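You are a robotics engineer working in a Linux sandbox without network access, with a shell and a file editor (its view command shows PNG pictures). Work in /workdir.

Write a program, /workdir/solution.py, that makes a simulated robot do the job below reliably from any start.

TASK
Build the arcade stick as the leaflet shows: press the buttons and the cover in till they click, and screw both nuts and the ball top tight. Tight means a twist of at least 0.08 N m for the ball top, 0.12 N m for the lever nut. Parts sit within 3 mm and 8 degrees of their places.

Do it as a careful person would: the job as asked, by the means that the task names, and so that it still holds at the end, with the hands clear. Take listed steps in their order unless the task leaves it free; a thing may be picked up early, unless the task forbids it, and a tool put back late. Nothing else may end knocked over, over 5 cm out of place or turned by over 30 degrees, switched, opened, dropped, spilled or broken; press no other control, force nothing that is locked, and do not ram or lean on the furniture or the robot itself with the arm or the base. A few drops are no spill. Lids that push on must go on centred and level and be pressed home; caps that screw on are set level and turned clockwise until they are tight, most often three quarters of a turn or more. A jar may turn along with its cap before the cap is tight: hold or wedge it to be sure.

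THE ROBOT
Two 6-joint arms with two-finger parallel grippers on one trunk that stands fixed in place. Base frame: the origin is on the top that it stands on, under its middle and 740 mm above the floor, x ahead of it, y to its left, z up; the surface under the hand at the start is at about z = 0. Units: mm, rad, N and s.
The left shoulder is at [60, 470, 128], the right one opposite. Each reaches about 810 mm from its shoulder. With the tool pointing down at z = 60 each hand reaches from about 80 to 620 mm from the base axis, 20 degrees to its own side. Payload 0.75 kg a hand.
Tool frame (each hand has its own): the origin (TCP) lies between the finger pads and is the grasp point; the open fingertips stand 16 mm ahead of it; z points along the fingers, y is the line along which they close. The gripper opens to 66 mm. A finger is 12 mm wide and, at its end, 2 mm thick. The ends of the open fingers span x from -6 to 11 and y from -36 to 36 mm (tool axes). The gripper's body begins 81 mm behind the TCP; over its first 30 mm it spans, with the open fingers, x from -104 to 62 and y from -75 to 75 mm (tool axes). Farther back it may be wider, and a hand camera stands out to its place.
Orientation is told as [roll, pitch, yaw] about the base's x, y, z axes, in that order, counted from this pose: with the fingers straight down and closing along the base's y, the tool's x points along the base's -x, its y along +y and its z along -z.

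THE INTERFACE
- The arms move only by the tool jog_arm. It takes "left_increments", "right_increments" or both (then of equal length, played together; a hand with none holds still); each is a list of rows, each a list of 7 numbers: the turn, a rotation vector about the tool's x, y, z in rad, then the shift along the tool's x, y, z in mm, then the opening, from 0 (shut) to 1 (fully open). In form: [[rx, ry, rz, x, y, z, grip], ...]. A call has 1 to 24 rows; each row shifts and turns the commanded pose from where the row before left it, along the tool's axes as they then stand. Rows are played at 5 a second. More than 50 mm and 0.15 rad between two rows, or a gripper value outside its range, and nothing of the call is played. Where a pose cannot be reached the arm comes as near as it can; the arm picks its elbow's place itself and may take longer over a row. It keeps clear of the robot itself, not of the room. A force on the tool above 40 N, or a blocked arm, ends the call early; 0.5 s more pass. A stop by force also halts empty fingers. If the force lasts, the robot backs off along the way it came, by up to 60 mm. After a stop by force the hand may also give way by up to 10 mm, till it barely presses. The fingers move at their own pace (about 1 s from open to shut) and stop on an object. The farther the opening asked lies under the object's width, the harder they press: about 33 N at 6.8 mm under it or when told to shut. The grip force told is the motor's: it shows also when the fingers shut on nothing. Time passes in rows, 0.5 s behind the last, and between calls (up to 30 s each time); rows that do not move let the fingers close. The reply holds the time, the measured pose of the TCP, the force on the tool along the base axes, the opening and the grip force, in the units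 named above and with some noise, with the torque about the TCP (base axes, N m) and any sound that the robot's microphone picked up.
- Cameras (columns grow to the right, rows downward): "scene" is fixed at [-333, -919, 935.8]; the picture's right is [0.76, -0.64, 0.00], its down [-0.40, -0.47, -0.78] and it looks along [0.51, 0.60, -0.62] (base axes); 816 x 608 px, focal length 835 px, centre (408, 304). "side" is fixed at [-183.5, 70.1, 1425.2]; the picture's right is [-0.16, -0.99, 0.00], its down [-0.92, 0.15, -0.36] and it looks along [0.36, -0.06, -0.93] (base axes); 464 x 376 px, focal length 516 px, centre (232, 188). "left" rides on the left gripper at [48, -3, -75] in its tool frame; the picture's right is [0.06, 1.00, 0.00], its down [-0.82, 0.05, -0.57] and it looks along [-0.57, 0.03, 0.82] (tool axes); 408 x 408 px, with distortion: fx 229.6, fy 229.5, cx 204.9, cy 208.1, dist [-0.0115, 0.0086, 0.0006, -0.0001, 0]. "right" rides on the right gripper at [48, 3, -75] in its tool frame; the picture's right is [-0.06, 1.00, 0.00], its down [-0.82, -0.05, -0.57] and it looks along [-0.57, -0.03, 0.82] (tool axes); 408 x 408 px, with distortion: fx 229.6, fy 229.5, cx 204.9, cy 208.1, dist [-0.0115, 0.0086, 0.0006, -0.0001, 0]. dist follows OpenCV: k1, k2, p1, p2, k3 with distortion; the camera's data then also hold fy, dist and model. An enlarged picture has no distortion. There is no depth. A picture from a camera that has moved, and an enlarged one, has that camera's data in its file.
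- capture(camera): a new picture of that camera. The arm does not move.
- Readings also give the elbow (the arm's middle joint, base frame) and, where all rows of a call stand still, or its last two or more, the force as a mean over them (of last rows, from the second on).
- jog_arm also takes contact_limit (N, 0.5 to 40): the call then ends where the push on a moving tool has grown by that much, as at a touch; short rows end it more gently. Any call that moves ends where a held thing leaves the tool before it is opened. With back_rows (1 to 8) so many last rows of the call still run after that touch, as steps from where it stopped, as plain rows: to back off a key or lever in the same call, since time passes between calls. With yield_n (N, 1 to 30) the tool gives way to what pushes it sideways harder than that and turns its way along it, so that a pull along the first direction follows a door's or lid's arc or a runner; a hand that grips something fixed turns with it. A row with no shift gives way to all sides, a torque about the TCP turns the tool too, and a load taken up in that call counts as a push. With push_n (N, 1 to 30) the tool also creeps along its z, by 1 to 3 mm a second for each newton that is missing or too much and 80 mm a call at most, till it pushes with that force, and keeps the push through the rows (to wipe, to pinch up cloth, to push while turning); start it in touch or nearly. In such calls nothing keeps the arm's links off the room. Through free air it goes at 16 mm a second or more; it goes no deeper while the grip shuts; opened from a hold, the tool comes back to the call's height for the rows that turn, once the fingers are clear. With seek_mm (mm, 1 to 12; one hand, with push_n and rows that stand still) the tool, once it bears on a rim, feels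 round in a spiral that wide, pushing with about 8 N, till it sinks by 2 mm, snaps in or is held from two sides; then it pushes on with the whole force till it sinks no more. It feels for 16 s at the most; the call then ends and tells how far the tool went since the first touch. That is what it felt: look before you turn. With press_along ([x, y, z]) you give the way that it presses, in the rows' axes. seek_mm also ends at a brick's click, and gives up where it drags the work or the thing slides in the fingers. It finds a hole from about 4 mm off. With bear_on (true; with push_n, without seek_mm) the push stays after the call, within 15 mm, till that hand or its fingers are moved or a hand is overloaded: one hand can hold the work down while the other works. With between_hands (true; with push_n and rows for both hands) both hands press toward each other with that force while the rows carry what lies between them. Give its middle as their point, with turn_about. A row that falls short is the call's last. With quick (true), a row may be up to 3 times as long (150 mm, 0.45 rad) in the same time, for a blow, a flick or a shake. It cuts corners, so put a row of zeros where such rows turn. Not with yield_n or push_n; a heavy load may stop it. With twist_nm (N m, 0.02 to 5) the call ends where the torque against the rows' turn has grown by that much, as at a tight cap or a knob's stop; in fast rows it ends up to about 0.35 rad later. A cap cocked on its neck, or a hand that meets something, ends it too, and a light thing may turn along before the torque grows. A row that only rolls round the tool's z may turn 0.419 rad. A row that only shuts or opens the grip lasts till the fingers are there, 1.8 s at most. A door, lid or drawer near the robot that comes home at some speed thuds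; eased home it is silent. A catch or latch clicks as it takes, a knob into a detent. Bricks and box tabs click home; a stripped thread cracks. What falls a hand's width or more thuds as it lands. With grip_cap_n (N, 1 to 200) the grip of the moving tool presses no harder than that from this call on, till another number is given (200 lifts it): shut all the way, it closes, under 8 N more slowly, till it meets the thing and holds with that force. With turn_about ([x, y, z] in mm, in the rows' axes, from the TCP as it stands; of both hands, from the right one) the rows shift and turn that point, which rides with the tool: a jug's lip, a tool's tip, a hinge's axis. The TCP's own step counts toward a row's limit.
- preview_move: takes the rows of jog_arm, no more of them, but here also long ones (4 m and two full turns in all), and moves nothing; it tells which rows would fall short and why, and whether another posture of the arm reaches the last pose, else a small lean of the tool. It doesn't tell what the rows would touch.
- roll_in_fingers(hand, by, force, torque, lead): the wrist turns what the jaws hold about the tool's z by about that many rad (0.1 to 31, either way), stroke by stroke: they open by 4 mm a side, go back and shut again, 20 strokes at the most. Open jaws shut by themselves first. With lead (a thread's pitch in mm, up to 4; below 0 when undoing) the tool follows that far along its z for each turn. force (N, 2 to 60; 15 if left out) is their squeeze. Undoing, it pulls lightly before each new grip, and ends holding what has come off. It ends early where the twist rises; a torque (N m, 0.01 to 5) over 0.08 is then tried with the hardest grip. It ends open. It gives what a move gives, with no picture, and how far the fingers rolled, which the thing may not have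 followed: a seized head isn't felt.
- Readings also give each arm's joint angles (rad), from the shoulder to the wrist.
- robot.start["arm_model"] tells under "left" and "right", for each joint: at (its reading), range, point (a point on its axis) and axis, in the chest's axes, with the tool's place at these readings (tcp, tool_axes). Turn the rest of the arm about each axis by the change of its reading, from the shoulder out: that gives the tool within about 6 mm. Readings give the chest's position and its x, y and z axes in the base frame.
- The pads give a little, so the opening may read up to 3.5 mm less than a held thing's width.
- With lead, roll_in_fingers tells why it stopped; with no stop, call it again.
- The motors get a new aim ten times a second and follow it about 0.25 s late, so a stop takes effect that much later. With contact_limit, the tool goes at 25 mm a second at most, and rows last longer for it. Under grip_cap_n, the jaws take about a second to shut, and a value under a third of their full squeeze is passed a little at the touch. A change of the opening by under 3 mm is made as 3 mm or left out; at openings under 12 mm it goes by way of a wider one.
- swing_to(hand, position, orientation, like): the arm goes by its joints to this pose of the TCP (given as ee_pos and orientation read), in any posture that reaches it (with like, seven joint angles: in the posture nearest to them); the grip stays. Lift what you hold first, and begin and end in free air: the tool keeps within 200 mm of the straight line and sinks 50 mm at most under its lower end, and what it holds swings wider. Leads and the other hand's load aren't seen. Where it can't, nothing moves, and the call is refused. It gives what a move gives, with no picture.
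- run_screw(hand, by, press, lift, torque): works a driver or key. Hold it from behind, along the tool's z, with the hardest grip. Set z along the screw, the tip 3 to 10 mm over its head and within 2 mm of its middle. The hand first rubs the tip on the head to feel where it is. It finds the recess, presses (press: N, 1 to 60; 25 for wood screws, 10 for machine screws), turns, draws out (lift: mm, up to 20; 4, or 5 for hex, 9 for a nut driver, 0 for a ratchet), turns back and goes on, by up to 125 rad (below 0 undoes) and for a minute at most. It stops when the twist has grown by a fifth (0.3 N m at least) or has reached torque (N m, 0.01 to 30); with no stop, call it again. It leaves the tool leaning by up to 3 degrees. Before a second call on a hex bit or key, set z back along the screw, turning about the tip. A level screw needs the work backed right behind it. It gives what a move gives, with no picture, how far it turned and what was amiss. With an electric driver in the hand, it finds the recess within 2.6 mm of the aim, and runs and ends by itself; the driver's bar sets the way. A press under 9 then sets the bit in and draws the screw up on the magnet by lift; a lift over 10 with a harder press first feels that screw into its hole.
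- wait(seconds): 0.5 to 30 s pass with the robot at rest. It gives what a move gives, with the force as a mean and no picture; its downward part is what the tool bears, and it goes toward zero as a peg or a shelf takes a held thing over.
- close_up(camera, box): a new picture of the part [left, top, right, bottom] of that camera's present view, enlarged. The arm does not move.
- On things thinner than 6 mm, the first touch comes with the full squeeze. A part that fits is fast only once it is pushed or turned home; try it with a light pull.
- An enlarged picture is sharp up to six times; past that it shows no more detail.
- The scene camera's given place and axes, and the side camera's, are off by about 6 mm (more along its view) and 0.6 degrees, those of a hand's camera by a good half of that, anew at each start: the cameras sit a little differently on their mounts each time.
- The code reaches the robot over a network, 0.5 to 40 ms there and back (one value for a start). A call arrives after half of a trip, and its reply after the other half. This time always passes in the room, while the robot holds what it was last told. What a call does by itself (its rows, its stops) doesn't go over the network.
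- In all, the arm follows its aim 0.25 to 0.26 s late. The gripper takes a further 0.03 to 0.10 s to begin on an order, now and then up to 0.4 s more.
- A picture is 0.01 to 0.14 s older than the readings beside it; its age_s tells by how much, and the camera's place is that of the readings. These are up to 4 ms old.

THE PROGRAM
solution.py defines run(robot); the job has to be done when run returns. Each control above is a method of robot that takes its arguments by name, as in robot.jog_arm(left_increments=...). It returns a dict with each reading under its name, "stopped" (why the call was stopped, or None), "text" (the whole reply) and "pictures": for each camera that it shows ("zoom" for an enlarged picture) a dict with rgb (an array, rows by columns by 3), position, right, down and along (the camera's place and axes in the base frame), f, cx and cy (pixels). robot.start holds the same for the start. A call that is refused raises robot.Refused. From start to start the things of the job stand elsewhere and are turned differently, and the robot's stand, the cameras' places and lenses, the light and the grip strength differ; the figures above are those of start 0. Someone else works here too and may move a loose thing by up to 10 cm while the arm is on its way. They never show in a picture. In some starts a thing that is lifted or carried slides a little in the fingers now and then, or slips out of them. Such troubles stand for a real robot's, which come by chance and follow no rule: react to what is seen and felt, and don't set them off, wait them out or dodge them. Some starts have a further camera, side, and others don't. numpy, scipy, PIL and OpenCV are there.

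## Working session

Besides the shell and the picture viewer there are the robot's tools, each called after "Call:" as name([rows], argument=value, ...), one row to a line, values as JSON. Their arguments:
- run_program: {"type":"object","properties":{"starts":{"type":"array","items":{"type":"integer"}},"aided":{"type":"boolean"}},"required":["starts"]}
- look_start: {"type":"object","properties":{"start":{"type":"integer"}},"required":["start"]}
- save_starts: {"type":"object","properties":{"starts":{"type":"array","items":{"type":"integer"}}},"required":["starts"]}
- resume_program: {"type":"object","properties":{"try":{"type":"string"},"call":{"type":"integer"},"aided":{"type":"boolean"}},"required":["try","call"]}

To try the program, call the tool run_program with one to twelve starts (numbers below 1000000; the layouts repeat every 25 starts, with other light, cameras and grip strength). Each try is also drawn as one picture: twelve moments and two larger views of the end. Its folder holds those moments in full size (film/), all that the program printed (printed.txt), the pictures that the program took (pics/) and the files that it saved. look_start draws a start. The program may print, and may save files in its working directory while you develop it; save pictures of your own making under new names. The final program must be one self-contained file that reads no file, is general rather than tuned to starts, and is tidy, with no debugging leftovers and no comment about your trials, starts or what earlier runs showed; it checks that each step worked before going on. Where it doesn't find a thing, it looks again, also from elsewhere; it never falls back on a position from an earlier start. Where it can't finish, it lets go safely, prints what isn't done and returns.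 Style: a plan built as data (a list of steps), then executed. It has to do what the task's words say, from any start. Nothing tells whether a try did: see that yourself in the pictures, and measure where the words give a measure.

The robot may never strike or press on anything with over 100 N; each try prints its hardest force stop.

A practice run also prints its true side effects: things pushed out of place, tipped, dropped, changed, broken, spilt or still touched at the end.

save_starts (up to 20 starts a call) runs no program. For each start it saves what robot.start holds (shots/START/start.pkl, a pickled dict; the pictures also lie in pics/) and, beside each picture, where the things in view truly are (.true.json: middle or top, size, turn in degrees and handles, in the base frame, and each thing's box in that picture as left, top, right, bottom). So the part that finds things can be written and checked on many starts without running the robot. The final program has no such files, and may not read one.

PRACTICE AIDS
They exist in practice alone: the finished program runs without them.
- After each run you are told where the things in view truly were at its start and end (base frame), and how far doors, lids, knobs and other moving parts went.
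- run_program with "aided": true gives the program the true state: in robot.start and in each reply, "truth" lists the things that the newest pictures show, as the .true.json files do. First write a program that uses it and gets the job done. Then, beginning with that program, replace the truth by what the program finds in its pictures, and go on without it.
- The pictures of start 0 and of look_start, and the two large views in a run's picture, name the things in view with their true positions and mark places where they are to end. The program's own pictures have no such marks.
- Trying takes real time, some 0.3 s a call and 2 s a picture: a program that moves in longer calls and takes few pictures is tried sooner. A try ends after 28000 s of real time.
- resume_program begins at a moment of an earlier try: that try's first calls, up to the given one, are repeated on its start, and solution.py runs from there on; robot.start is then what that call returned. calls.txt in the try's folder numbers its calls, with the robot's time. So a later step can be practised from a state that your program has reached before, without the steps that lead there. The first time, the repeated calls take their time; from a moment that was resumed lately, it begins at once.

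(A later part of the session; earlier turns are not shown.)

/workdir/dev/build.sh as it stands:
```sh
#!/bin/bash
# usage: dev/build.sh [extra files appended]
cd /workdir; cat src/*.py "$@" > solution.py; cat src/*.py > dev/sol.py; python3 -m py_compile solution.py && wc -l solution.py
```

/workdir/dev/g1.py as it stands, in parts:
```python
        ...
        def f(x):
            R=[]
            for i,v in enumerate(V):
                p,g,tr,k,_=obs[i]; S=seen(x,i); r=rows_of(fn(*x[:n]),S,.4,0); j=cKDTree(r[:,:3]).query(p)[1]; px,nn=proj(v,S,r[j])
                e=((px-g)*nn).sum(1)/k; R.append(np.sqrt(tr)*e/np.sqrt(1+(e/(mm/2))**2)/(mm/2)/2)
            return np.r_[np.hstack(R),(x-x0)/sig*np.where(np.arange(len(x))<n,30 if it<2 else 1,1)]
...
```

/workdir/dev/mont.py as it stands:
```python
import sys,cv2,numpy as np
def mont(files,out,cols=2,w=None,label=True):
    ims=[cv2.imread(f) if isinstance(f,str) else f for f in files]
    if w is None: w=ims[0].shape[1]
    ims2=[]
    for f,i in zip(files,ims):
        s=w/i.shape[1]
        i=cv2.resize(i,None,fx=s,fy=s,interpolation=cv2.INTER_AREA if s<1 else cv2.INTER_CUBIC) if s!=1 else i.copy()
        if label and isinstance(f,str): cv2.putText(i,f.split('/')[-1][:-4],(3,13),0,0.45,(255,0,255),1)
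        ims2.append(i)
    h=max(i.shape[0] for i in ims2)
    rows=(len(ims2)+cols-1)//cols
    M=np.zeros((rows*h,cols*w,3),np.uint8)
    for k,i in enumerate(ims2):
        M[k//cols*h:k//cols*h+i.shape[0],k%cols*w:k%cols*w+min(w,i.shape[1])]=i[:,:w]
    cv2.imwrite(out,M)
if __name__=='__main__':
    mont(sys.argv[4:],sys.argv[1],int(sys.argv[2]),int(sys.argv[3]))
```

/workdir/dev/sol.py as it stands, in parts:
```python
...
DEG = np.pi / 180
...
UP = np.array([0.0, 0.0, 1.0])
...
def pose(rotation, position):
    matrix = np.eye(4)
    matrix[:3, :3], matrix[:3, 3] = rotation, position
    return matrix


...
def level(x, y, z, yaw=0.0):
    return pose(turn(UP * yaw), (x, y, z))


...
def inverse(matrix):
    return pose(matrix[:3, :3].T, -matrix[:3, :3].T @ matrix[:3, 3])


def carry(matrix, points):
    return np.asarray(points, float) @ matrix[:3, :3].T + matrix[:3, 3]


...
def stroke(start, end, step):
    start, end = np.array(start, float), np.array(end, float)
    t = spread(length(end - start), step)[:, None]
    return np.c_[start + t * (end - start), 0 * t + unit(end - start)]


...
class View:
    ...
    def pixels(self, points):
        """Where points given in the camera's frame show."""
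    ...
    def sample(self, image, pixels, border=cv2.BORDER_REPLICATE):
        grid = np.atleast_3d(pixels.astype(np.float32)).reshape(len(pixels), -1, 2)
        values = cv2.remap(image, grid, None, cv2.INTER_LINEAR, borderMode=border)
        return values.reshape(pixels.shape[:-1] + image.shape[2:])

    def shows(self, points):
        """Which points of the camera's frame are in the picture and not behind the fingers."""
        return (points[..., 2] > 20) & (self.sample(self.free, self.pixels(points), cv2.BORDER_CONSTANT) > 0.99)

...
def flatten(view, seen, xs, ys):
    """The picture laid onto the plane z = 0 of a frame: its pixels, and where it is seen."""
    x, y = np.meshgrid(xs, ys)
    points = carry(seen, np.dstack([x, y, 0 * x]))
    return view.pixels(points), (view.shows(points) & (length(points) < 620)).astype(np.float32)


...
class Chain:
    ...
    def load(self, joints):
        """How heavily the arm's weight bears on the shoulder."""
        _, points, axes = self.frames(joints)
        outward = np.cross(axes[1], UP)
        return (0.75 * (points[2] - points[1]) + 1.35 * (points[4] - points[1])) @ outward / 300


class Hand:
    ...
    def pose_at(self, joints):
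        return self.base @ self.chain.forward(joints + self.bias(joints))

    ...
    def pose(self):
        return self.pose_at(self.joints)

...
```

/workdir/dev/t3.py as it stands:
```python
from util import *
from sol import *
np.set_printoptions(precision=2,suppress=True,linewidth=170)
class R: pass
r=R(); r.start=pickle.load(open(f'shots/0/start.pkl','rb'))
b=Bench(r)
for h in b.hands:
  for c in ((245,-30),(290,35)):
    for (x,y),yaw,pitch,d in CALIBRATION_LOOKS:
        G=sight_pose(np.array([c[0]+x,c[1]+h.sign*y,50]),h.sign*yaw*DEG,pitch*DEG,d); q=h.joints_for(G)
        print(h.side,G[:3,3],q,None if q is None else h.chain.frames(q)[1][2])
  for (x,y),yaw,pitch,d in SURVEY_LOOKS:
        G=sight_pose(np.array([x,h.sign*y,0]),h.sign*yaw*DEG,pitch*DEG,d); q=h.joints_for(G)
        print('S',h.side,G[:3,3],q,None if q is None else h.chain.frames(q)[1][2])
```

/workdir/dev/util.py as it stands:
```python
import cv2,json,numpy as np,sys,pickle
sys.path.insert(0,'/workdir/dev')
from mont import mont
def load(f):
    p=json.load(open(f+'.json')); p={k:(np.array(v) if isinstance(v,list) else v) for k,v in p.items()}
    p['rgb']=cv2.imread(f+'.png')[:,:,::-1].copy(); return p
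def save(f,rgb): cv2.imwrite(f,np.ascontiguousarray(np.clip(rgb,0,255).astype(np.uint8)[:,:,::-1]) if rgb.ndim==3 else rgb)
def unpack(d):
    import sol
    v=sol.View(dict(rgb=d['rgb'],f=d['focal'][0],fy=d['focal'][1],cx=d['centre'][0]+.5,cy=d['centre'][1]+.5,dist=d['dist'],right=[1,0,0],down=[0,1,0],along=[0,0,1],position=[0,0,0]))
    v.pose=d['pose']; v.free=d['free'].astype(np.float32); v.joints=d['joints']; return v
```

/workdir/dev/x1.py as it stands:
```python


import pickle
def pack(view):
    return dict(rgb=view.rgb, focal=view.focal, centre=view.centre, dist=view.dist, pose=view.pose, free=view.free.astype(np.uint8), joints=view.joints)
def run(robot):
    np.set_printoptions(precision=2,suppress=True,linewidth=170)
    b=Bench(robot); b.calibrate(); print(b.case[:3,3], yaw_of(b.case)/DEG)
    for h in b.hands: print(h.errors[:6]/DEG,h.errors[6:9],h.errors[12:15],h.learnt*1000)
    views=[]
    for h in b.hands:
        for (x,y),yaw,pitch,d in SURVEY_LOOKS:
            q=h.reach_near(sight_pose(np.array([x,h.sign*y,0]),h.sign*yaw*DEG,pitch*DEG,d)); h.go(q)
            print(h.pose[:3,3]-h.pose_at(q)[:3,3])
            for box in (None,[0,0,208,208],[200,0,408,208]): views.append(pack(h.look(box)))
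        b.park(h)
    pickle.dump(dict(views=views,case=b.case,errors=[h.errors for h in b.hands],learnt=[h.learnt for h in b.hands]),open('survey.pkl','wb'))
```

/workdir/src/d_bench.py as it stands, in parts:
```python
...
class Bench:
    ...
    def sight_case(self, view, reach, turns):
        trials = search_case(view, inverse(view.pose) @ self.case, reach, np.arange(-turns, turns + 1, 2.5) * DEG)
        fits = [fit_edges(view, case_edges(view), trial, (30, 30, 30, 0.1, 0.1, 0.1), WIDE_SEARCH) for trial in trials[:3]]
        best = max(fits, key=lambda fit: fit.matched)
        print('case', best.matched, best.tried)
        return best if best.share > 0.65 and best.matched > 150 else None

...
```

```bash
cd /workdir
python3 - <<'EOF'
p='src/d_bench.py'; s=open(p).read()
import re
s=re.sub(r"SURVEY_LOOKS = .*\n","SURVEY_LOOKS = [((300, 70), -90, 0, 390), ((70, 270), -170, 12, 390), ((300, 240), -90, 0, 390),\n                ((550, 340), 0, 8, 390), ((330, 410), 90, 0, 390)]\n",s)
s=s.replace("        print('case', best.matched, best.tried)\n","")
s=s.replace("best.share > 0.65","best.share > 0.6")
open(p,'w').write(s)
p='dev/x1.py'; s=open(p).read()
s=s.replace("    for h in b.hands: print(h.errors[:6]/DEG,h.errors[6:9],h.errors[12:15],h.learnt*1000)\n","    print(len(b.sightings),[round(f.share,2) for _,_,f in b.sightings])\n").replace("            print(h.pose[:3,3]-h.pose_at(q)[:3,3])\n","")
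open(p,'w').write(s)
EOF
dev/build.sh dev/x1.py; python3 dev/t3.py | grep ^S
```

```text
731 solution.py
S left [300.    89.72 309.08] [ 1.01  0.44  0.66 -0.    2.04 -0.56] [157.16 316.2  373.67]
S left [152.28 284.51 298.22] [ 0.93 -0.43  1.77  0.2   1.89 -1.98] [ 18.46 525.92 425.69]
S left [300.   259.72 309.08] [ 0.72 -0.1   1.41 -0.    1.83 -0.85] [ 81.96 450.93 432.31]
S left [487.45 340.   303.32] [ 0.31  0.27  0.96 -0.04  1.78  0.3 ] [190.83 427.58 401.03]
S left [330.   390.28 309.08] [ 0.29 -0.22  1.54  0.    1.82  1.86] [ 51.52 472.68 433.58]
S right [300.   -89.72 309.08] [ 1.01  0.44  0.66 -0.    2.04 -0.56] [ 157.03 -316.25  373.92]
S right [ 152.28 -284.51  298.22] [ 0.93 -0.43  1.77  0.2   1.89 -1.99] [  18.24 -525.85  425.67]
S right [ 300.   -259.72  309.08] [ 0.72 -0.1   1.41 -0.    1.83 -0.85] [  81.82 -450.83  432.36]
S right [ 487.45 -340.    303.32] [ 0.31  0.27  0.96 -0.04  1.78  0.3 ] [ 190.76 -427.46  401.11]
S right [ 330.   -390.28  309.08] [ 0.29 -0.23  1.54  0.    1.82  1.86] [  51.39 -472.47  433.61]
```

```bash
cd /workdir && sed -i 's/((70, 270), -170, 12, 390)/((80, 270), -170, 20, 390)/' src/d_bench.py && dev/build.sh dev/x1.py; python3 dev/t3.py | grep ^S | head -2
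```

```text
731 solution.py
S left [300.    89.72 309.08] [ 1.01  0.44  0.66 -0.    2.04 -0.56] [157.16 316.2  373.67]
S left [202.36 291.57 283.69] [ 0.67 -0.29  1.73  0.28  1.93 -2.23] [ 36.87 488.6  432.27]
```

Call:
run_program(starts=[0,1,2,5,7,10,13,17])

```text
start 0: the program ran to its end; ended at 124 s after 85 calls; force stops 0; side effects: none; picture: runs/010_start0/film.png
truly, at the start (base frame, mm): arcade stick case middle [252.0, -15.0, 29.0], turned -89.0 degrees; lever unit middle [278.0, 341.0, 39.0], turned -19.0 degrees; shaft sleeve middle [131.0, 324.0, 16.0], turned 77.0 degrees; dust disc middle [397.0, 357.0, 9.0], turned 13.0 degrees; encoder board middle [589.0, 285.0, 7.0], turned 24.0 degrees; large push button middle [284.0, -310.0, 17.0], turned -90.0 degrees; large push button middle [424.0, 29.0, 13.0], turned -159.0 degrees; large push button middle [233.0, -511.0, 13.0], turned -64.0 degrees; large push button middle [442.0, -487.0, 13.0], turned -73.0 degrees; large push button middle [270.0, -382.0, 17.0], turned -151.0 degrees; large push button middle [346.0, -310.0, 17.0], turned -90.0 degrees; large push button middle [411.0, -180.0, 13.0], turned -135.0 degrees; large push button middle [423.0, -329.0, 17.0], turned 91.0 degrees; small push button middle [124.0, -200.0, 13.0], turned 149.0 degrees; small push button middle [284.0, -248.0, 17.0], turned -90.0 degrees; small push button middle [211.0, -312.0, 17.0], turned -130.0 degrees
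truly, at the end (base frame, mm): arcade stick case middle [252.0, -15.0, 29.0], turned -89.0 degrees; lever unit middle [278.0, 341.0, 39.0], turned -19.0 degrees; shaft sleeve middle [131.0, 324.0, 16.0], turned 77.0 degrees; dust disc middle [397.0, 357.0, 9.0], turned 13.0 degrees; encoder board middle [589.0, 285.0, 7.0], turned 24.0 degrees; large push button middle [284.0, -310.0, 17.0], turned -90.0 degrees; large push button middle [424.0, 29.0, 13.0], turned -159.0 degrees; large push button middle [233.0, -511.0, 13.0], turned -64.0 degrees; large push button middle [442.0, -487.0, 13.0], turned -73.0 degrees; large push button middle [270.0, -382.0, 17.0], turned -151.0 degrees; large push button middle [346.0, -310.0, 17.0], turned -90.0 degrees; large push button middle [411.0, -180.0, 13.0], turned -135.0 degrees; large push button middle [423.0, -329.0, 17.0], turned 91.0 degrees; small push button middle [124.0, -200.0, 13.0], turned 149.0 degrees; small push button middle [284.0, -248.0, 17.0], turned -90.0 degrees; small push button middle [211.0, -312.0, 17.0], turned -130.0 degrees
[249.68 -14.5   50.  ] -88.77232417691764
18 [0.78, 0.81, 0.83, 0.72, 0.7, 0.62, 0.74, 0.72, 0.71, 0.86, 0.81, 0.85, 0.88, 0.87, 0.89, 0.88, 0.92, 0.87]

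start 1: the program ran to its end; ended at 125 s after 85 calls; force stops 0; side effects: none; picture: runs/010_start1/film.png
truly, at the start (base frame, mm): arcade stick case middle [275.0, -15.0, 29.0], turned -90.0 degrees; lever unit middle [257.0, 348.0, 39.0], turned -90.0 degrees; shaft sleeve middle [356.0, 318.0, 20.0], turned 54.0 degrees; dust disc middle [475.0, 250.0, 5.0], turned -165.0 degrees; encoder board middle [301.0, 242.0, 11.0], turned -90.0 degrees; large push button middle [284.0, -310.0, 17.0], turned -90.0 degrees; large push button middle [368.0, -248.0, 17.0], turned 134.0 degrees; large push button middle [238.0, -394.0, 17.0], turned 27.0 degrees; large push button middle [387.0, -397.0, 17.0], turned -77.0 degrees; large push button middle [108.0, -120.0, 13.0], turned 88.0 degrees; large push button middle [346.0, -310.0, 17.0], turned -90.0 degrees; large push button middle [206.0, -281.0, 17.0], turned -27.0 degrees; large push button middle [408.0, -326.0, 17.0], turned -172.0 degrees; small push button middle [41.0, -335.0, 13.0], turned -17.0 degrees; small push button middle [284.0, -248.0, 17.0], turned -90.0 degrees; small push button middle [425.0, -96.0, 13.0], turned 53.0 degrees
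truly, at the end (base frame, mm): arcade stick case middle [275.0, -15.0, 29.0], turned -90.0 degrees; lever unit middle [257.0, 348.0, 39.0], turned -90.0 degrees; shaft sleeve middle [356.0, 318.0, 20.0], turned 54.0 degrees; dust disc middle [475.0, 250.0, 5.0], turned -165.0 degrees; encoder board middle [301.0, 242.0, 11.0], turned -90.0 degrees; large push button middle [284.0, -310.0, 17.0], turned -90.0 degrees; large push button middle [368.0, -248.0, 17.0], turned 134.0 degrees; large push button middle [238.0, -394.0, 17.0], turned 27.0 degrees; large push button middle [387.0, -397.0, 17.0], turned -77.0 degrees; large push button middle [108.0, -120.0, 13.0], turned 88.0 degrees; large push button middle [346.0, -310.0, 17.0], turned -90.0 degrees; large push button middle [206.0, -281.0, 17.0], turned -27.0 degrees; large push button middle [408.0, -326.0, 17.0], turned -172.0 degrees; small push button middle [41.0, -335.0, 13.0], turned -17.0 degrees; small push button middle [284.0, -248.0, 17.0], turned -90.0 degrees; small push button middle [425.0, -96.0, 13.0], turned 53.0 degrees
[268.67 -16.56  50.  ] -90.47044294500442
18 [0.82, 0.83, 0.86, 0.83, 0.84, 0.77, 0.8, 0.77, 0.81, 0.87, 0.84, 0.84, 0.85, 0.86, 0.84, 0.87, 0.91, 0.88]

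start 2: the program ran to its end; ended at 127 s after 85 calls; force stops 0; side effects: none; picture: runs/010_start2/film.png
truly, at the start (base frame, mm): arcade stick case middle [275.0, 35.0, 29.0], turned -90.0 degrees; lever unit middle [228.0, 417.0, 39.0], turned 44.0 degrees; shaft sleeve middle [491.0, 447.0, 16.0], turned -24.0 degrees; dust disc middle [408.0, 308.0, 9.0], turned -7.0 degrees; encoder board middle [540.0, 335.0, 7.0], turned 8.0 degrees; large push button middle [284.0, -260.0, 17.0], turned -90.0 degrees; large push button middle [427.0, 105.0, 13.0], turned -100.0 degrees; large push button middle [369.0, -437.0, 13.0], turned 17.0 degrees; large push button middle [365.0, -321.0, 17.0], turned 117.0 degrees; large push button middle [222.0, -198.0, 17.0], turned -90.0 degrees; large push button middle [346.0, -260.0, 17.0], turned -90.0 degrees; large push button middle [205.0, -442.0, 13.0], turned -138.0 degrees; large push button middle [89.0, -134.0, 13.0], turned -101.0 degrees; small push button middle [282.0, -436.0, 13.0], turned -102.0 degrees; small push button middle [284.0, -198.0, 17.0], turned -90.0 degrees; small push button middle [70.0, -217.0, 13.0], turned 93.0 degrees
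truly, at the end (base frame, mm): arcade stick case middle [275.0, 35.0, 29.0], turned -90.0 degrees; lever unit middle [228.0, 417.0, 39.0], turned 44.0 degrees; shaft sleeve middle [491.0, 447.0, 16.0], turned -24.0 degrees; dust disc middle [408.0, 308.0, 9.0], turned -7.0 degrees; encoder board middle [540.0, 335.0, 7.0], turned 8.0 degrees; large push button middle [284.0, -260.0, 17.0], turned -90.0 degrees; large push button middle [427.0, 105.0, 13.0], turned -100.0 degrees; large push button middle [369.0, -437.0, 13.0], turned 17.0 degrees; large push button middle [365.0, -321.0, 17.0], turned 117.0 degrees; large push button middle [222.0, -198.0, 17.0], turned -90.0 degrees; large push button middle [346.0, -260.0, 17.0], turned -90.0 degrees; large push button middle [205.0, -442.0, 13.0], turned -138.0 degrees; large push button middle [89.0, -134.0, 13.0], turned -101.0 degrees; small push button middle [282.0, -436.0, 13.0], turned -102.0 degrees; small push button middle [284.0, -198.0, 17.0], turned -90.0 degrees; small push button middle [70.0, -217.0, 13.0], turned 93.0 degrees
[269.3   36.09  50.  ] -89.54251417213172
18 [0.74, 0.77, 0.82, 0.72, 0.64, 0.62, 0.67, 0.68, 0.67, 0.81, 0.79, 0.78, 0.77, 0.84, 0.76, 0.8, 0.83, 0.8]

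start 5: the program ran to its end; ended at 127 s after 85 calls; force stops 0; side effects: none; picture: runs/010_start5/film.png
truly, at the start (base frame, mm): arcade stick case middle [275.0, -15.0, 29.0], turned -90.0 degrees; lever unit middle [242.0, 334.0, 39.0], turned -89.0 degrees; shaft sleeve middle [435.0, 97.0, 16.0], turned -161.0 degrees; dust disc middle [265.0, 447.0, 5.0], turned 165.0 degrees; encoder board middle [288.0, 229.0, 11.0], turned -89.0 degrees; large push button middle [284.0, -310.0, 17.0], turned -90.0 degrees; large push button middle [412.0, -121.0, 13.0], turned 101.0 degrees; large push button middle [345.0, -370.0, 17.0], turned -143.0 degrees; large push button middle [209.0, -349.0, 17.0], turned 130.0 degrees; large push button middle [418.0, -366.0, 17.0], turned -76.0 degrees; large push button middle [346.0, -310.0, 17.0], turned -90.0 degrees; large push button middle [205.0, -259.0, 17.0], turned 119.0 degrees; large push button middle [439.0, -491.0, 13.0], turned 125.0 degrees; small push button middle [137.0, -120.0, 13.0], turned 113.0 degrees; small push button middle [284.0, -248.0, 17.0], turned -90.0 degrees; small push button middle [219.0, -452.0, 13.0], turned 115.0 degrees
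truly, at the end (base frame, mm): arcade stick case middle [275.0, -15.0, 29.0], turned -90.0 degrees; lever unit middle [242.0, 334.0, 39.0], turned -89.0 degrees; shaft sleeve middle [435.0, 97.0, 16.0], turned -161.0 degrees; dust disc middle [265.0, 447.0, 5.0], turned 165.0 degrees; encoder board middle [288.0, 229.0, 11.0], turned -89.0 degrees; large push button middle [284.0, -310.0, 17.0], turned -90.0 degrees; large push button middle [412.0, -121.0, 13.0], turned 101.0 degrees; large push button middle [345.0, -370.0, 17.0], turned -143.0 degrees; large push button middle [209.0, -349.0, 17.0], turned 130.0 degrees; large push button middle [418.0, -366.0, 17.0], turned -76.0 degrees; large push button middle [346.0, -310.0, 17.0], turned -90.0 degrees; large push button middle [205.0, -259.0, 17.0], turned 119.0 degrees; large push button middle [439.0, -491.0, 13.0], turned 125.0 degrees; small push button middle [137.0, -120.0, 13.0], turned 113.0 degrees; small push button middle [284.0, -248.0, 17.0], turned -90.0 degrees; small push button middle [219.0, -452.0, 13.0], turned 115.0 degrees
[277.42 -19.08  50.  ] -90.35630923983
17 [0.74, 0.74, 0.8, 0.72, 0.64, 0.65, 0.65, 0.67, 0.83, 0.77, 0.81, 0.83, 0.83, 0.84, 0.8, 0.85, 0.82]

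start 7: the program ran to its end; ended at 124 s after 85 calls; force stops 0; side effects: none; picture: runs/010_start7/film.png
truly, at the start (base frame, mm): arcade stick case middle [258.0, -8.0, 29.0], turned -90.0 degrees; lever unit middle [273.0, 449.0, 35.0], turned 149.0 degrees; shaft sleeve middle [147.0, 210.0, 16.0], turned -40.0 degrees; dust disc middle [236.0, 319.0, 9.0], turned -70.0 degrees; encoder board middle [301.0, 242.0, 11.0], turned -90.0 degrees; large push button middle [284.0, -310.0, 17.0], turned -90.0 degrees; large push button middle [529.0, -310.0, 13.0], turned -150.0 degrees; large push button middle [231.0, -327.0, 17.0], turned 130.0 degrees; large push button middle [152.0, -313.0, 13.0], turned -3.0 degrees; large push button middle [297.0, -387.0, 17.0], turned -158.0 degrees; large push button middle [346.0, -310.0, 17.0], turned -90.0 degrees; large push button middle [409.0, -346.0, 17.0], turned -21.0 degrees; large push button middle [348.0, -470.0, 13.0], turned 137.0 degrees; small push button middle [235.0, -465.0, 13.0], turned 175.0 degrees; small push button middle [284.0, -248.0, 17.0], turned -90.0 degrees; small push button middle [260.0, -192.0, 13.0], turned -92.0 degrees
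truly, at the end (base frame, mm): arcade stick case middle [258.0, -8.0, 29.0], turned -90.0 degrees; lever unit middle [273.0, 449.0, 35.0], turned 149.0 degrees; shaft sleeve middle [147.0, 210.0, 16.0], turned -40.0 degrees; dust disc middle [236.0, 319.0, 9.0], turned -70.0 degrees; encoder board middle [301.0, 242.0, 11.0], turned -90.0 degrees; large push button middle [284.0, -310.0, 17.0], turned -90.0 degrees; large push button middle [529.0, -310.0, 13.0], turned -150.0 degrees; large push button middle [231.0, -327.0, 17.0], turned 130.0 degrees; large push button middle [152.0, -313.0, 13.0], turned -3.0 degrees; large push button middle [297.0, -387.0, 17.0], turned -158.0 degrees; large push button middle [346.0, -310.0, 17.0], turned -90.0 degrees; large push button middle [409.0, -346.0, 17.0], turned -21.0 degrees; large push button middle [348.0, -470.0, 13.0], turned 137.0 degrees; small push button middle [235.0, -465.0, 13.0], turned 175.0 degrees; small push button middle [284.0, -248.0, 17.0], turned -90.0 degrees; small push button middle [260.0, -192.0, 13.0], turned -92.0 degrees
[259.64 -11.93  50.  ] -90.23923155590504
18 [0.82, 0.87, 0.86, 0.82, 0.85, 0.78, 0.84, 0.81, 0.82, 0.78, 0.73, 0.79, 0.73, 0.8, 0.78, 0.74, 0.79, 0.79]

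start 10: the program ran to its end; ended at 130 s after 85 calls; force stops 0; side effects: none; picture: runs/010_start10/film.png
truly, at the start (base frame, mm): arcade stick case middle [260.0, 29.0, 29.0], turned -86.0 degrees; lever unit middle [245.0, 409.0, 39.0], turned -98.0 degrees; shaft sleeve middle [435.0, 378.0, 20.0], turned 132.0 degrees; dust disc middle [492.0, 421.0, 5.0], turned -177.0 degrees; encoder board middle [322.0, 538.0, 7.0], turned 59.0 degrees; large push button middle [284.0, -260.0, 17.0], turned -90.0 degrees; large push button middle [404.0, -328.0, 17.0], turned -54.0 degrees; large push button middle [178.0, -421.0, 13.0], turned -168.0 degrees; large push button middle [279.0, -415.0, 13.0], turned 3.0 degrees; large push button middle [427.0, -29.0, 13.0], turned -80.0 degrees; large push button middle [346.0, -260.0, 17.0], turned -90.0 degrees; large push button middle [432.0, -245.0, 17.0], turned 99.0 degrees; large push button middle [415.0, -108.0, 13.0], turned -116.0 degrees; small push button middle [166.0, -272.0, 13.0], turned 135.0 degrees; small push button middle [284.0, -198.0, 17.0], turned -90.0 degrees; small push button middle [504.0, -195.0, 13.0], turned 3.0 degrees
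truly, at the end (base frame, mm): arcade stick case middle [260.0, 29.0, 29.0], turned -86.0 degrees; lever unit middle [245.0, 409.0, 39.0], turned -98.0 degrees; shaft sleeve middle [435.0, 378.0, 20.0], turned 132.0 degrees; dust disc middle [492.0, 421.0, 5.0], turned -177.0 degrees; encoder board middle [322.0, 538.0, 7.0], turned 59.0 degrees; large push button middle [284.0, -260.0, 17.0], turned -90.0 degrees; large push button middle [404.0, -328.0, 17.0], turned -54.0 degrees; large push button middle [178.0, -421.0, 13.0], turned -168.0 degrees; large push button middle [279.0, -415.0, 13.0], turned 3.0 degrees; large push button middle [427.0, -29.0, 13.0], turned -80.0 degrees; large push button middle [346.0, -260.0, 17.0], turned -90.0 degrees; large push button middle [432.0, -245.0, 17.0], turned 99.0 degrees; large push button middle [415.0, -108.0, 13.0], turned -116.0 degrees; small push button middle [166.0, -272.0, 13.0], turned 135.0 degrees; small push button middle [284.0, -198.0, 17.0], turned -90.0 degrees; bay cover middle [229.0, 292.0, 9.0], turned -90.0 degrees
[257.08  33.9   50.  ] -85.8503822880809
18 [0.81, 0.81, 0.84, 0.75, 0.7, 0.65, 0.76, 0.73, 0.7, 0.87, 0.84, 0.87, 0.89, 0.88, 0.86, 0.9, 0.89, 0.89]

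start 13: the program ran to its end; ended at 127 s after 85 calls; force stops 0; side effects: none; picture: runs/010_start13/film.png
truly, at the start (base frame, mm): arcade stick case middle [275.0, -15.0, 29.0], turned -90.0 degrees; lever unit middle [249.0, 333.0, 39.0], turned -91.0 degrees; shaft sleeve middle [401.0, 74.0, 16.0], turned 143.0 degrees; dust disc middle [401.0, 283.0, 9.0], turned 14.0 degrees; encoder board middle [292.0, 226.0, 11.0], turned -91.0 degrees; large push button middle [284.0, -310.0, 17.0], turned -90.0 degrees; large push button middle [211.0, -459.0, 13.0], turned 41.0 degrees; large push button middle [409.0, -71.0, 13.0], turned -88.0 degrees; large push button middle [346.0, -248.0, 17.0], turned -90.0 degrees; large push button middle [424.0, -368.0, 17.0], turned -74.0 degrees; large push button middle [346.0, -310.0, 17.0], turned -90.0 degrees; large push button middle [552.0, -292.0, 13.0], turned -11.0 degrees; large push button middle [207.0, -390.0, 17.0], turned -1.0 degrees; small push button middle [76.0, -118.0, 13.0], turned -33.0 degrees; small push button middle [284.0, -248.0, 17.0], turned -90.0 degrees; small push button middle [497.0, -300.0, 13.0], turned 107.0 degrees
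truly, at the end (base frame, mm): arcade stick case middle [275.0, -15.0, 29.0], turned -90.0 degrees; lever unit middle [249.0, 333.0, 39.0], turned -91.0 degrees; shaft sleeve middle [401.0, 74.0, 16.0], turned 143.0 degrees; dust disc middle [401.0, 283.0, 9.0], turned 14.0 degrees; encoder board middle [292.0, 226.0, 11.0], turned -91.0 degrees; large push button middle [284.0, -310.0, 17.0], turned -90.0 degrees; large push button middle [211.0, -459.0, 13.0], turned 41.0 degrees; large push button middle [409.0, -71.0, 13.0], turned -88.0 degrees; large push button middle [346.0, -248.0, 17.0], turned -90.0 degrees; large push button middle [424.0, -368.0, 17.0], turned -74.0 degrees; large push button middle [346.0, -310.0, 17.0], turned -90.0 degrees; large push button middle [552.0, -292.0, 13.0], turned -11.0 degrees; large push button middle [207.0, -390.0, 17.0], turned -1.0 degrees; small push button middle [76.0, -118.0, 13.0], turned -33.0 degrees; small push button middle [284.0, -248.0, 17.0], turned -90.0 degrees; small push button middle [497.0, -300.0, 13.0], turned 107.0 degrees
[267.05 -17.45  50.  ] -90.47957041037283
17 [0.72, 0.72, 0.77, 0.62, 0.61, 0.64, 0.67, 0.65, 0.7, 0.75, 0.73, 0.74, 0.8, 0.75, 0.77, 0.79, 0.75]

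start 17: the program ran to its end; ended at 127 s after 85 calls; force stops 0; side effects: none; picture: runs/010_start17/film.png
truly, at the start (base frame, mm): arcade stick case middle [265.0, -10.0, 29.0], turned -88.0 degrees; lever unit middle [257.0, 348.0, 39.0], turned -90.0 degrees; shaft sleeve middle [490.0, 226.0, 16.0], turned -6.0 degrees; dust disc middle [122.0, 207.0, 5.0], turned -177.0 degrees; encoder board middle [415.0, 103.0, 7.0], turned -99.0 degrees; large push button middle [284.0, -310.0, 17.0], turned -90.0 degrees; large push button middle [245.0, -490.0, 13.0], turned 0.0 degrees; large push button middle [198.0, -394.0, 17.0], turned -33.0 degrees; large push button middle [269.0, -370.0, 17.0], turned -118.0 degrees; large push button middle [344.0, -381.0, 17.0], turned 83.0 degrees; large push button middle [346.0, -310.0, 17.0], turned -90.0 degrees; large push button middle [86.0, -142.0, 13.0], turned -34.0 degrees; large push button middle [424.0, -397.0, 17.0], turned 135.0 degrees; small push button middle [350.0, -267.0, 17.0], turned -91.0 degrees; small push button middle [284.0, -248.0, 17.0], turned -90.0 degrees; small push button middle [414.0, -125.0, 13.0], turned 112.0 degrees
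truly, at the end (base frame, mm): arcade stick case middle [265.0, -10.0, 29.0], turned -88.0 degrees; lever unit middle [257.0, 348.0, 39.0], turned -90.0 degrees; shaft sleeve middle [490.0, 226.0, 16.0], turned -6.0 degrees; dust disc middle [122.0, 207.0, 5.0], turned -177.0 degrees; encoder board middle [415.0, 103.0, 7.0], turned -99.0 degrees; large push button middle [284.0, -310.0, 17.0], turned -90.0 degrees; large push button middle [245.0, -490.0, 13.0], turned 0.0 degrees; large push button middle [198.0, -394.0, 17.0], turned -33.0 degrees; large push button middle [269.0, -370.0, 17.0], turned -118.0 degrees; large push button middle [344.0, -381.0, 17.0], turned 83.0 degrees; large push button middle [346.0, -310.0, 17.0], turned -90.0 degrees; large push button middle [86.0, -142.0, 13.0], turned -34.0 degrees; large push button middle [424.0, -397.0, 17.0], turned 135.0 degrees; small push button middle [350.0, -267.0, 17.0], turned -91.0 degrees; small push button middle [284.0, -248.0, 17.0], turned -90.0 degrees; small push button middle [414.0, -125.0, 13.0], turned 112.0 degrees
[259.09 -12.85  50.  ] -88.10461086223613
18 [0.81, 0.84, 0.92, 0.81, 0.84, 0.71, 0.85, 0.83, 0.75, 0.78, 0.74, 0.76, 0.78, 0.82, 0.78, 0.77, 0.78, 0.78]
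```

```bash
cd /workdir && cat > dev/t4.py <<'EOF'
from util import *
from sol import *
ims=[]
for r in sys.argv[1:]:
    D=pickle.load(open(r+'/survey.pkl','rb'))
    V=[unpack(d) for d in D['views']]
    xs,ys=np.arange(-60,720,1.5),np.arange(-640,660,1.5)
    best=np.full((len(ys),len(xs)),1e9); im=np.zeros((len(ys),len(xs),3),np.uint8)
    for v in V[::3]:
        px,k=flatten(v,inverse(v.pose),xs,ys); x,y=np.meshgrid(xs,ys); d=np.sqrt((x-v.pose[0,3])**2+(y-v.pose[1,3])**2+v.pose[2,3]**2)**2/v.focal[0]+1e9*(1-k)
        m=d<best; im[m]=v.sample(v.rgb,px)[m]; best[m]=d[m]
    ims.append(im.transpose(1,0,2)[::-1,::-1,::-1].copy())
mont(ims,'v/b.png',2)
EOF
python3 dev/t4.py runs/010_start{0,1,2,5,7,10,13,17}
```

```text
(no output)
```

View /workdir/v/b.png

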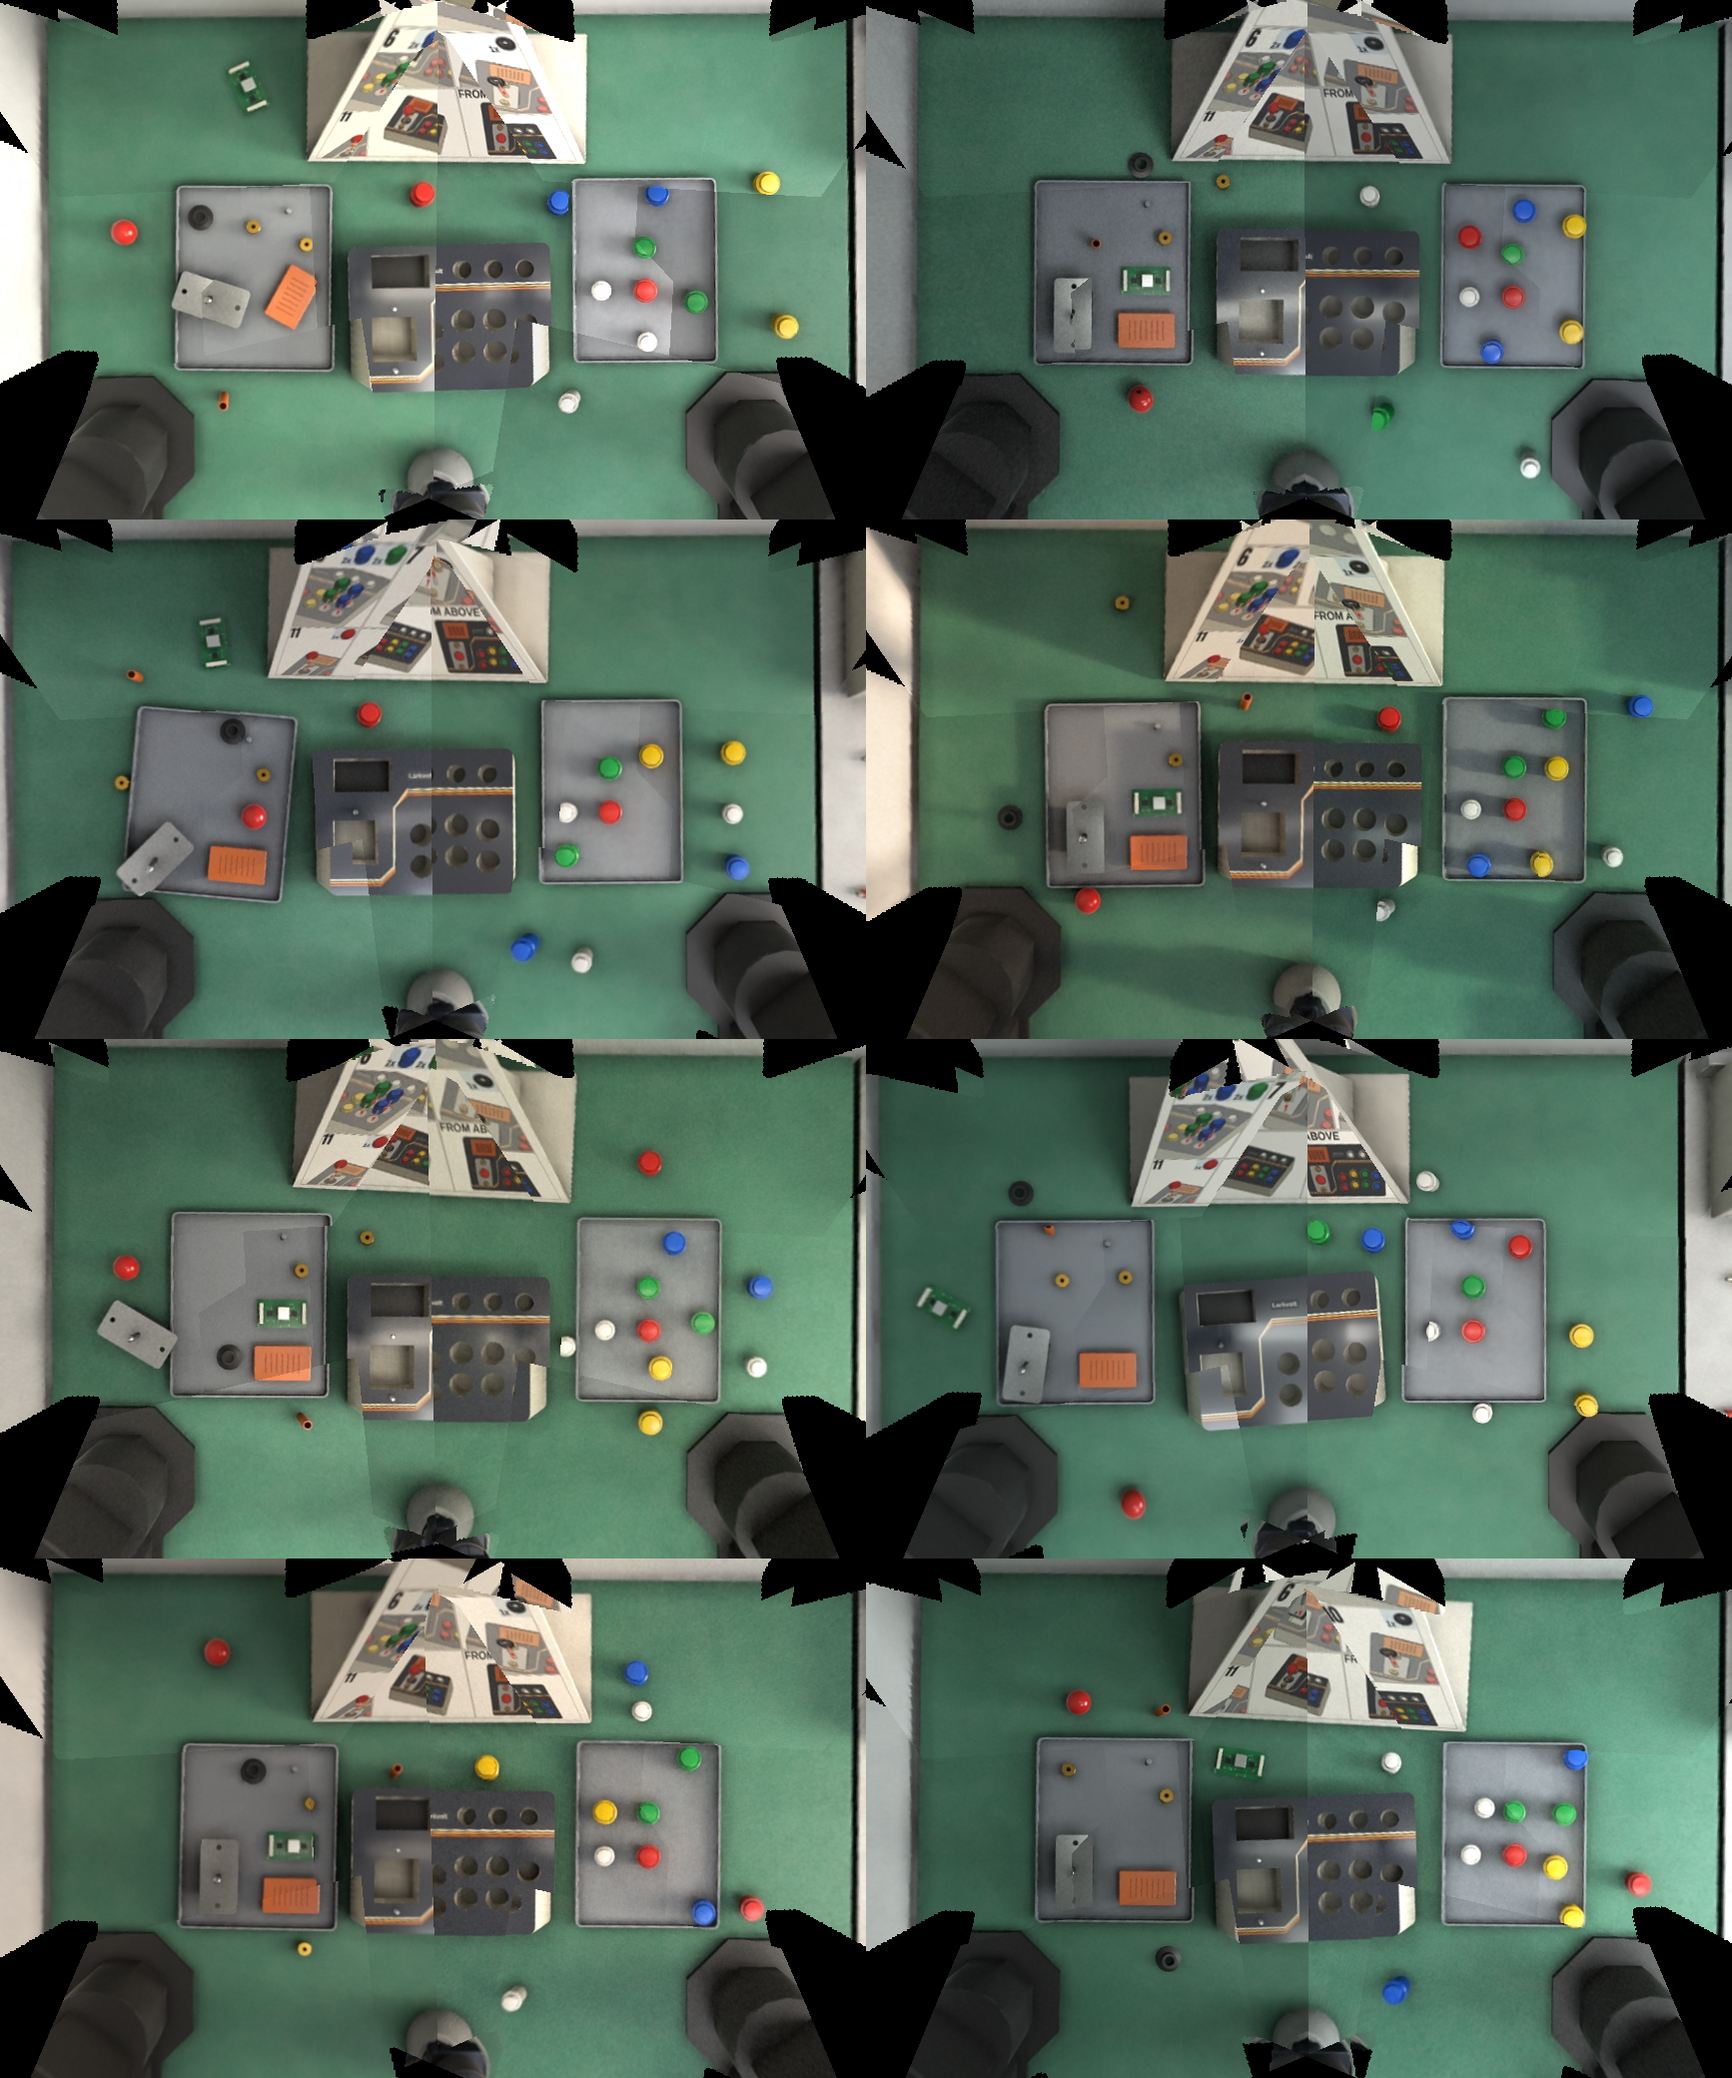

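```bash
cd /workdir && cat > dev/t6.py <<'EOF'
from util import *
from sol import *
ims=[]
for s,(u,v) in {1:(1141-867,398),0:(124,232),5:(1089-867,901-520),10:(1134-867,1505-1040),13:(217,1654-1560)}.items():
    D=pickle.load(open(f'runs/010_start{s}/survey.pkl','rb')); V=[unpack(d) for d in D['views']]
    p=np.array([720-1.5*v,660-1.5*u,10]); n=0
    for w in sorted(V,key=lambda w:-w.focal[0]):
        c=carry(inverse(w.pose),p[None])
        if w.shows(c)[0] and n<4:
            q=w.pixels(c)[0]; r=int(32*w.focal[0]/c[0,2]); ims.append(cv2.resize(cv2.getRectSubPix(w.rgb,(2*r,2*r),tuple(map(float,q))),(200,200),interpolation=cv2.INTER_CUBIC)[:,:,::-1]); n+=1
    while n<4: ims.append(np.zeros((200,200,3),np.uint8)); n+=1
mont(ims,'v/a.png',8)
EOF
python3 dev/t6.py
```

```text
(no output)
```

View /workdir/v/a.png

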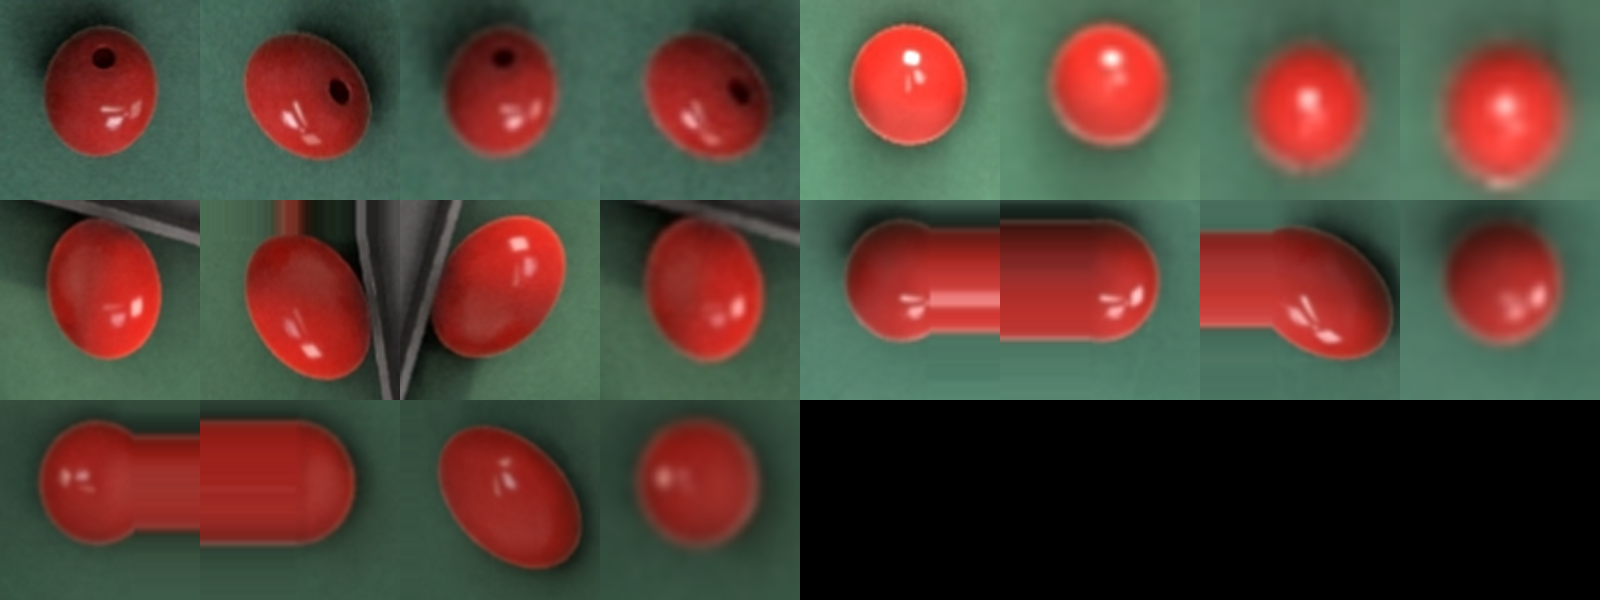

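```bash
cd /workdir
cat > dev/t7.py <<'EOF'
from util import *
from sol import *
D=pickle.load(open('runs/010_start1/survey.pkl','rb')); V=[unpack(d) for d in D['views']]
ims=[]
L=level(478,0,0,0); lean,size=float(sys.argv[1])*DEG,float(sys.argv[2])
top=np.array([size*np.sin(lean),0,size*np.cos(lean)])
def draw(im,v,a,b,c,s=2):
    r=stroke(a,b,4)[:,:3]; P=carry(inverse(v.pose),r)
    for p,z in zip(v.pixels(P),P[:,2]):
        if z>10 and abs(p).max()<3000: cv2.circle(im,(int(s*p[0]+.5*s),int(s*p[1]+.5*s)),1,c,-1)
for i in (0,9,15,24):
    v=V[i]; im=cv2.resize(v.rgb[:,:,::-1],None,fx=2,fy=2)
    for y in (-210,210):
        draw(im,v,carry(L,(0,y,0)),carry(L,top+(0,y,0)),(255,0,255)); draw(im,v,carry(L,(0,y,0)),carry(L,(190,y,0)),(255,0,255))
    draw(im,v,carry(L,top+(0,210,0)),carry(L,top-(0,210,0)),(255,0,255)); draw(im,v,carry(L,(0,210,0)),carry(L,(0,-210,0)),(255,0,255))
    ims.append(im[:520])
mont(ims,'v/a.png',2)
EOF
python3 dev/t7.py 25 297; ls runs/010_start1/film runs/005_start5/pics | head -40
```

```text
runs/005_start5/pics:
000_left.json
000_left.png
000_right.json
000_right.png
000_scene.json
000_scene.png
000_side.json
000_side.png
004_scene.json
004_scene.png
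005_zoom.json
005_zoom.png
006_zoom.json
006_zoom.png
007_zoom.json
007_zoom.png
008_zoom.json
008_zoom.png

runs/010_start1/film:
00_0s.png
01_13s.png
02_21s.png
03_32s.png
04_45s.png
05_52s.png
06_66s.png
07_73s.png
08_90s.png
09_108s.png
10_116s.png
11_125s.png
```

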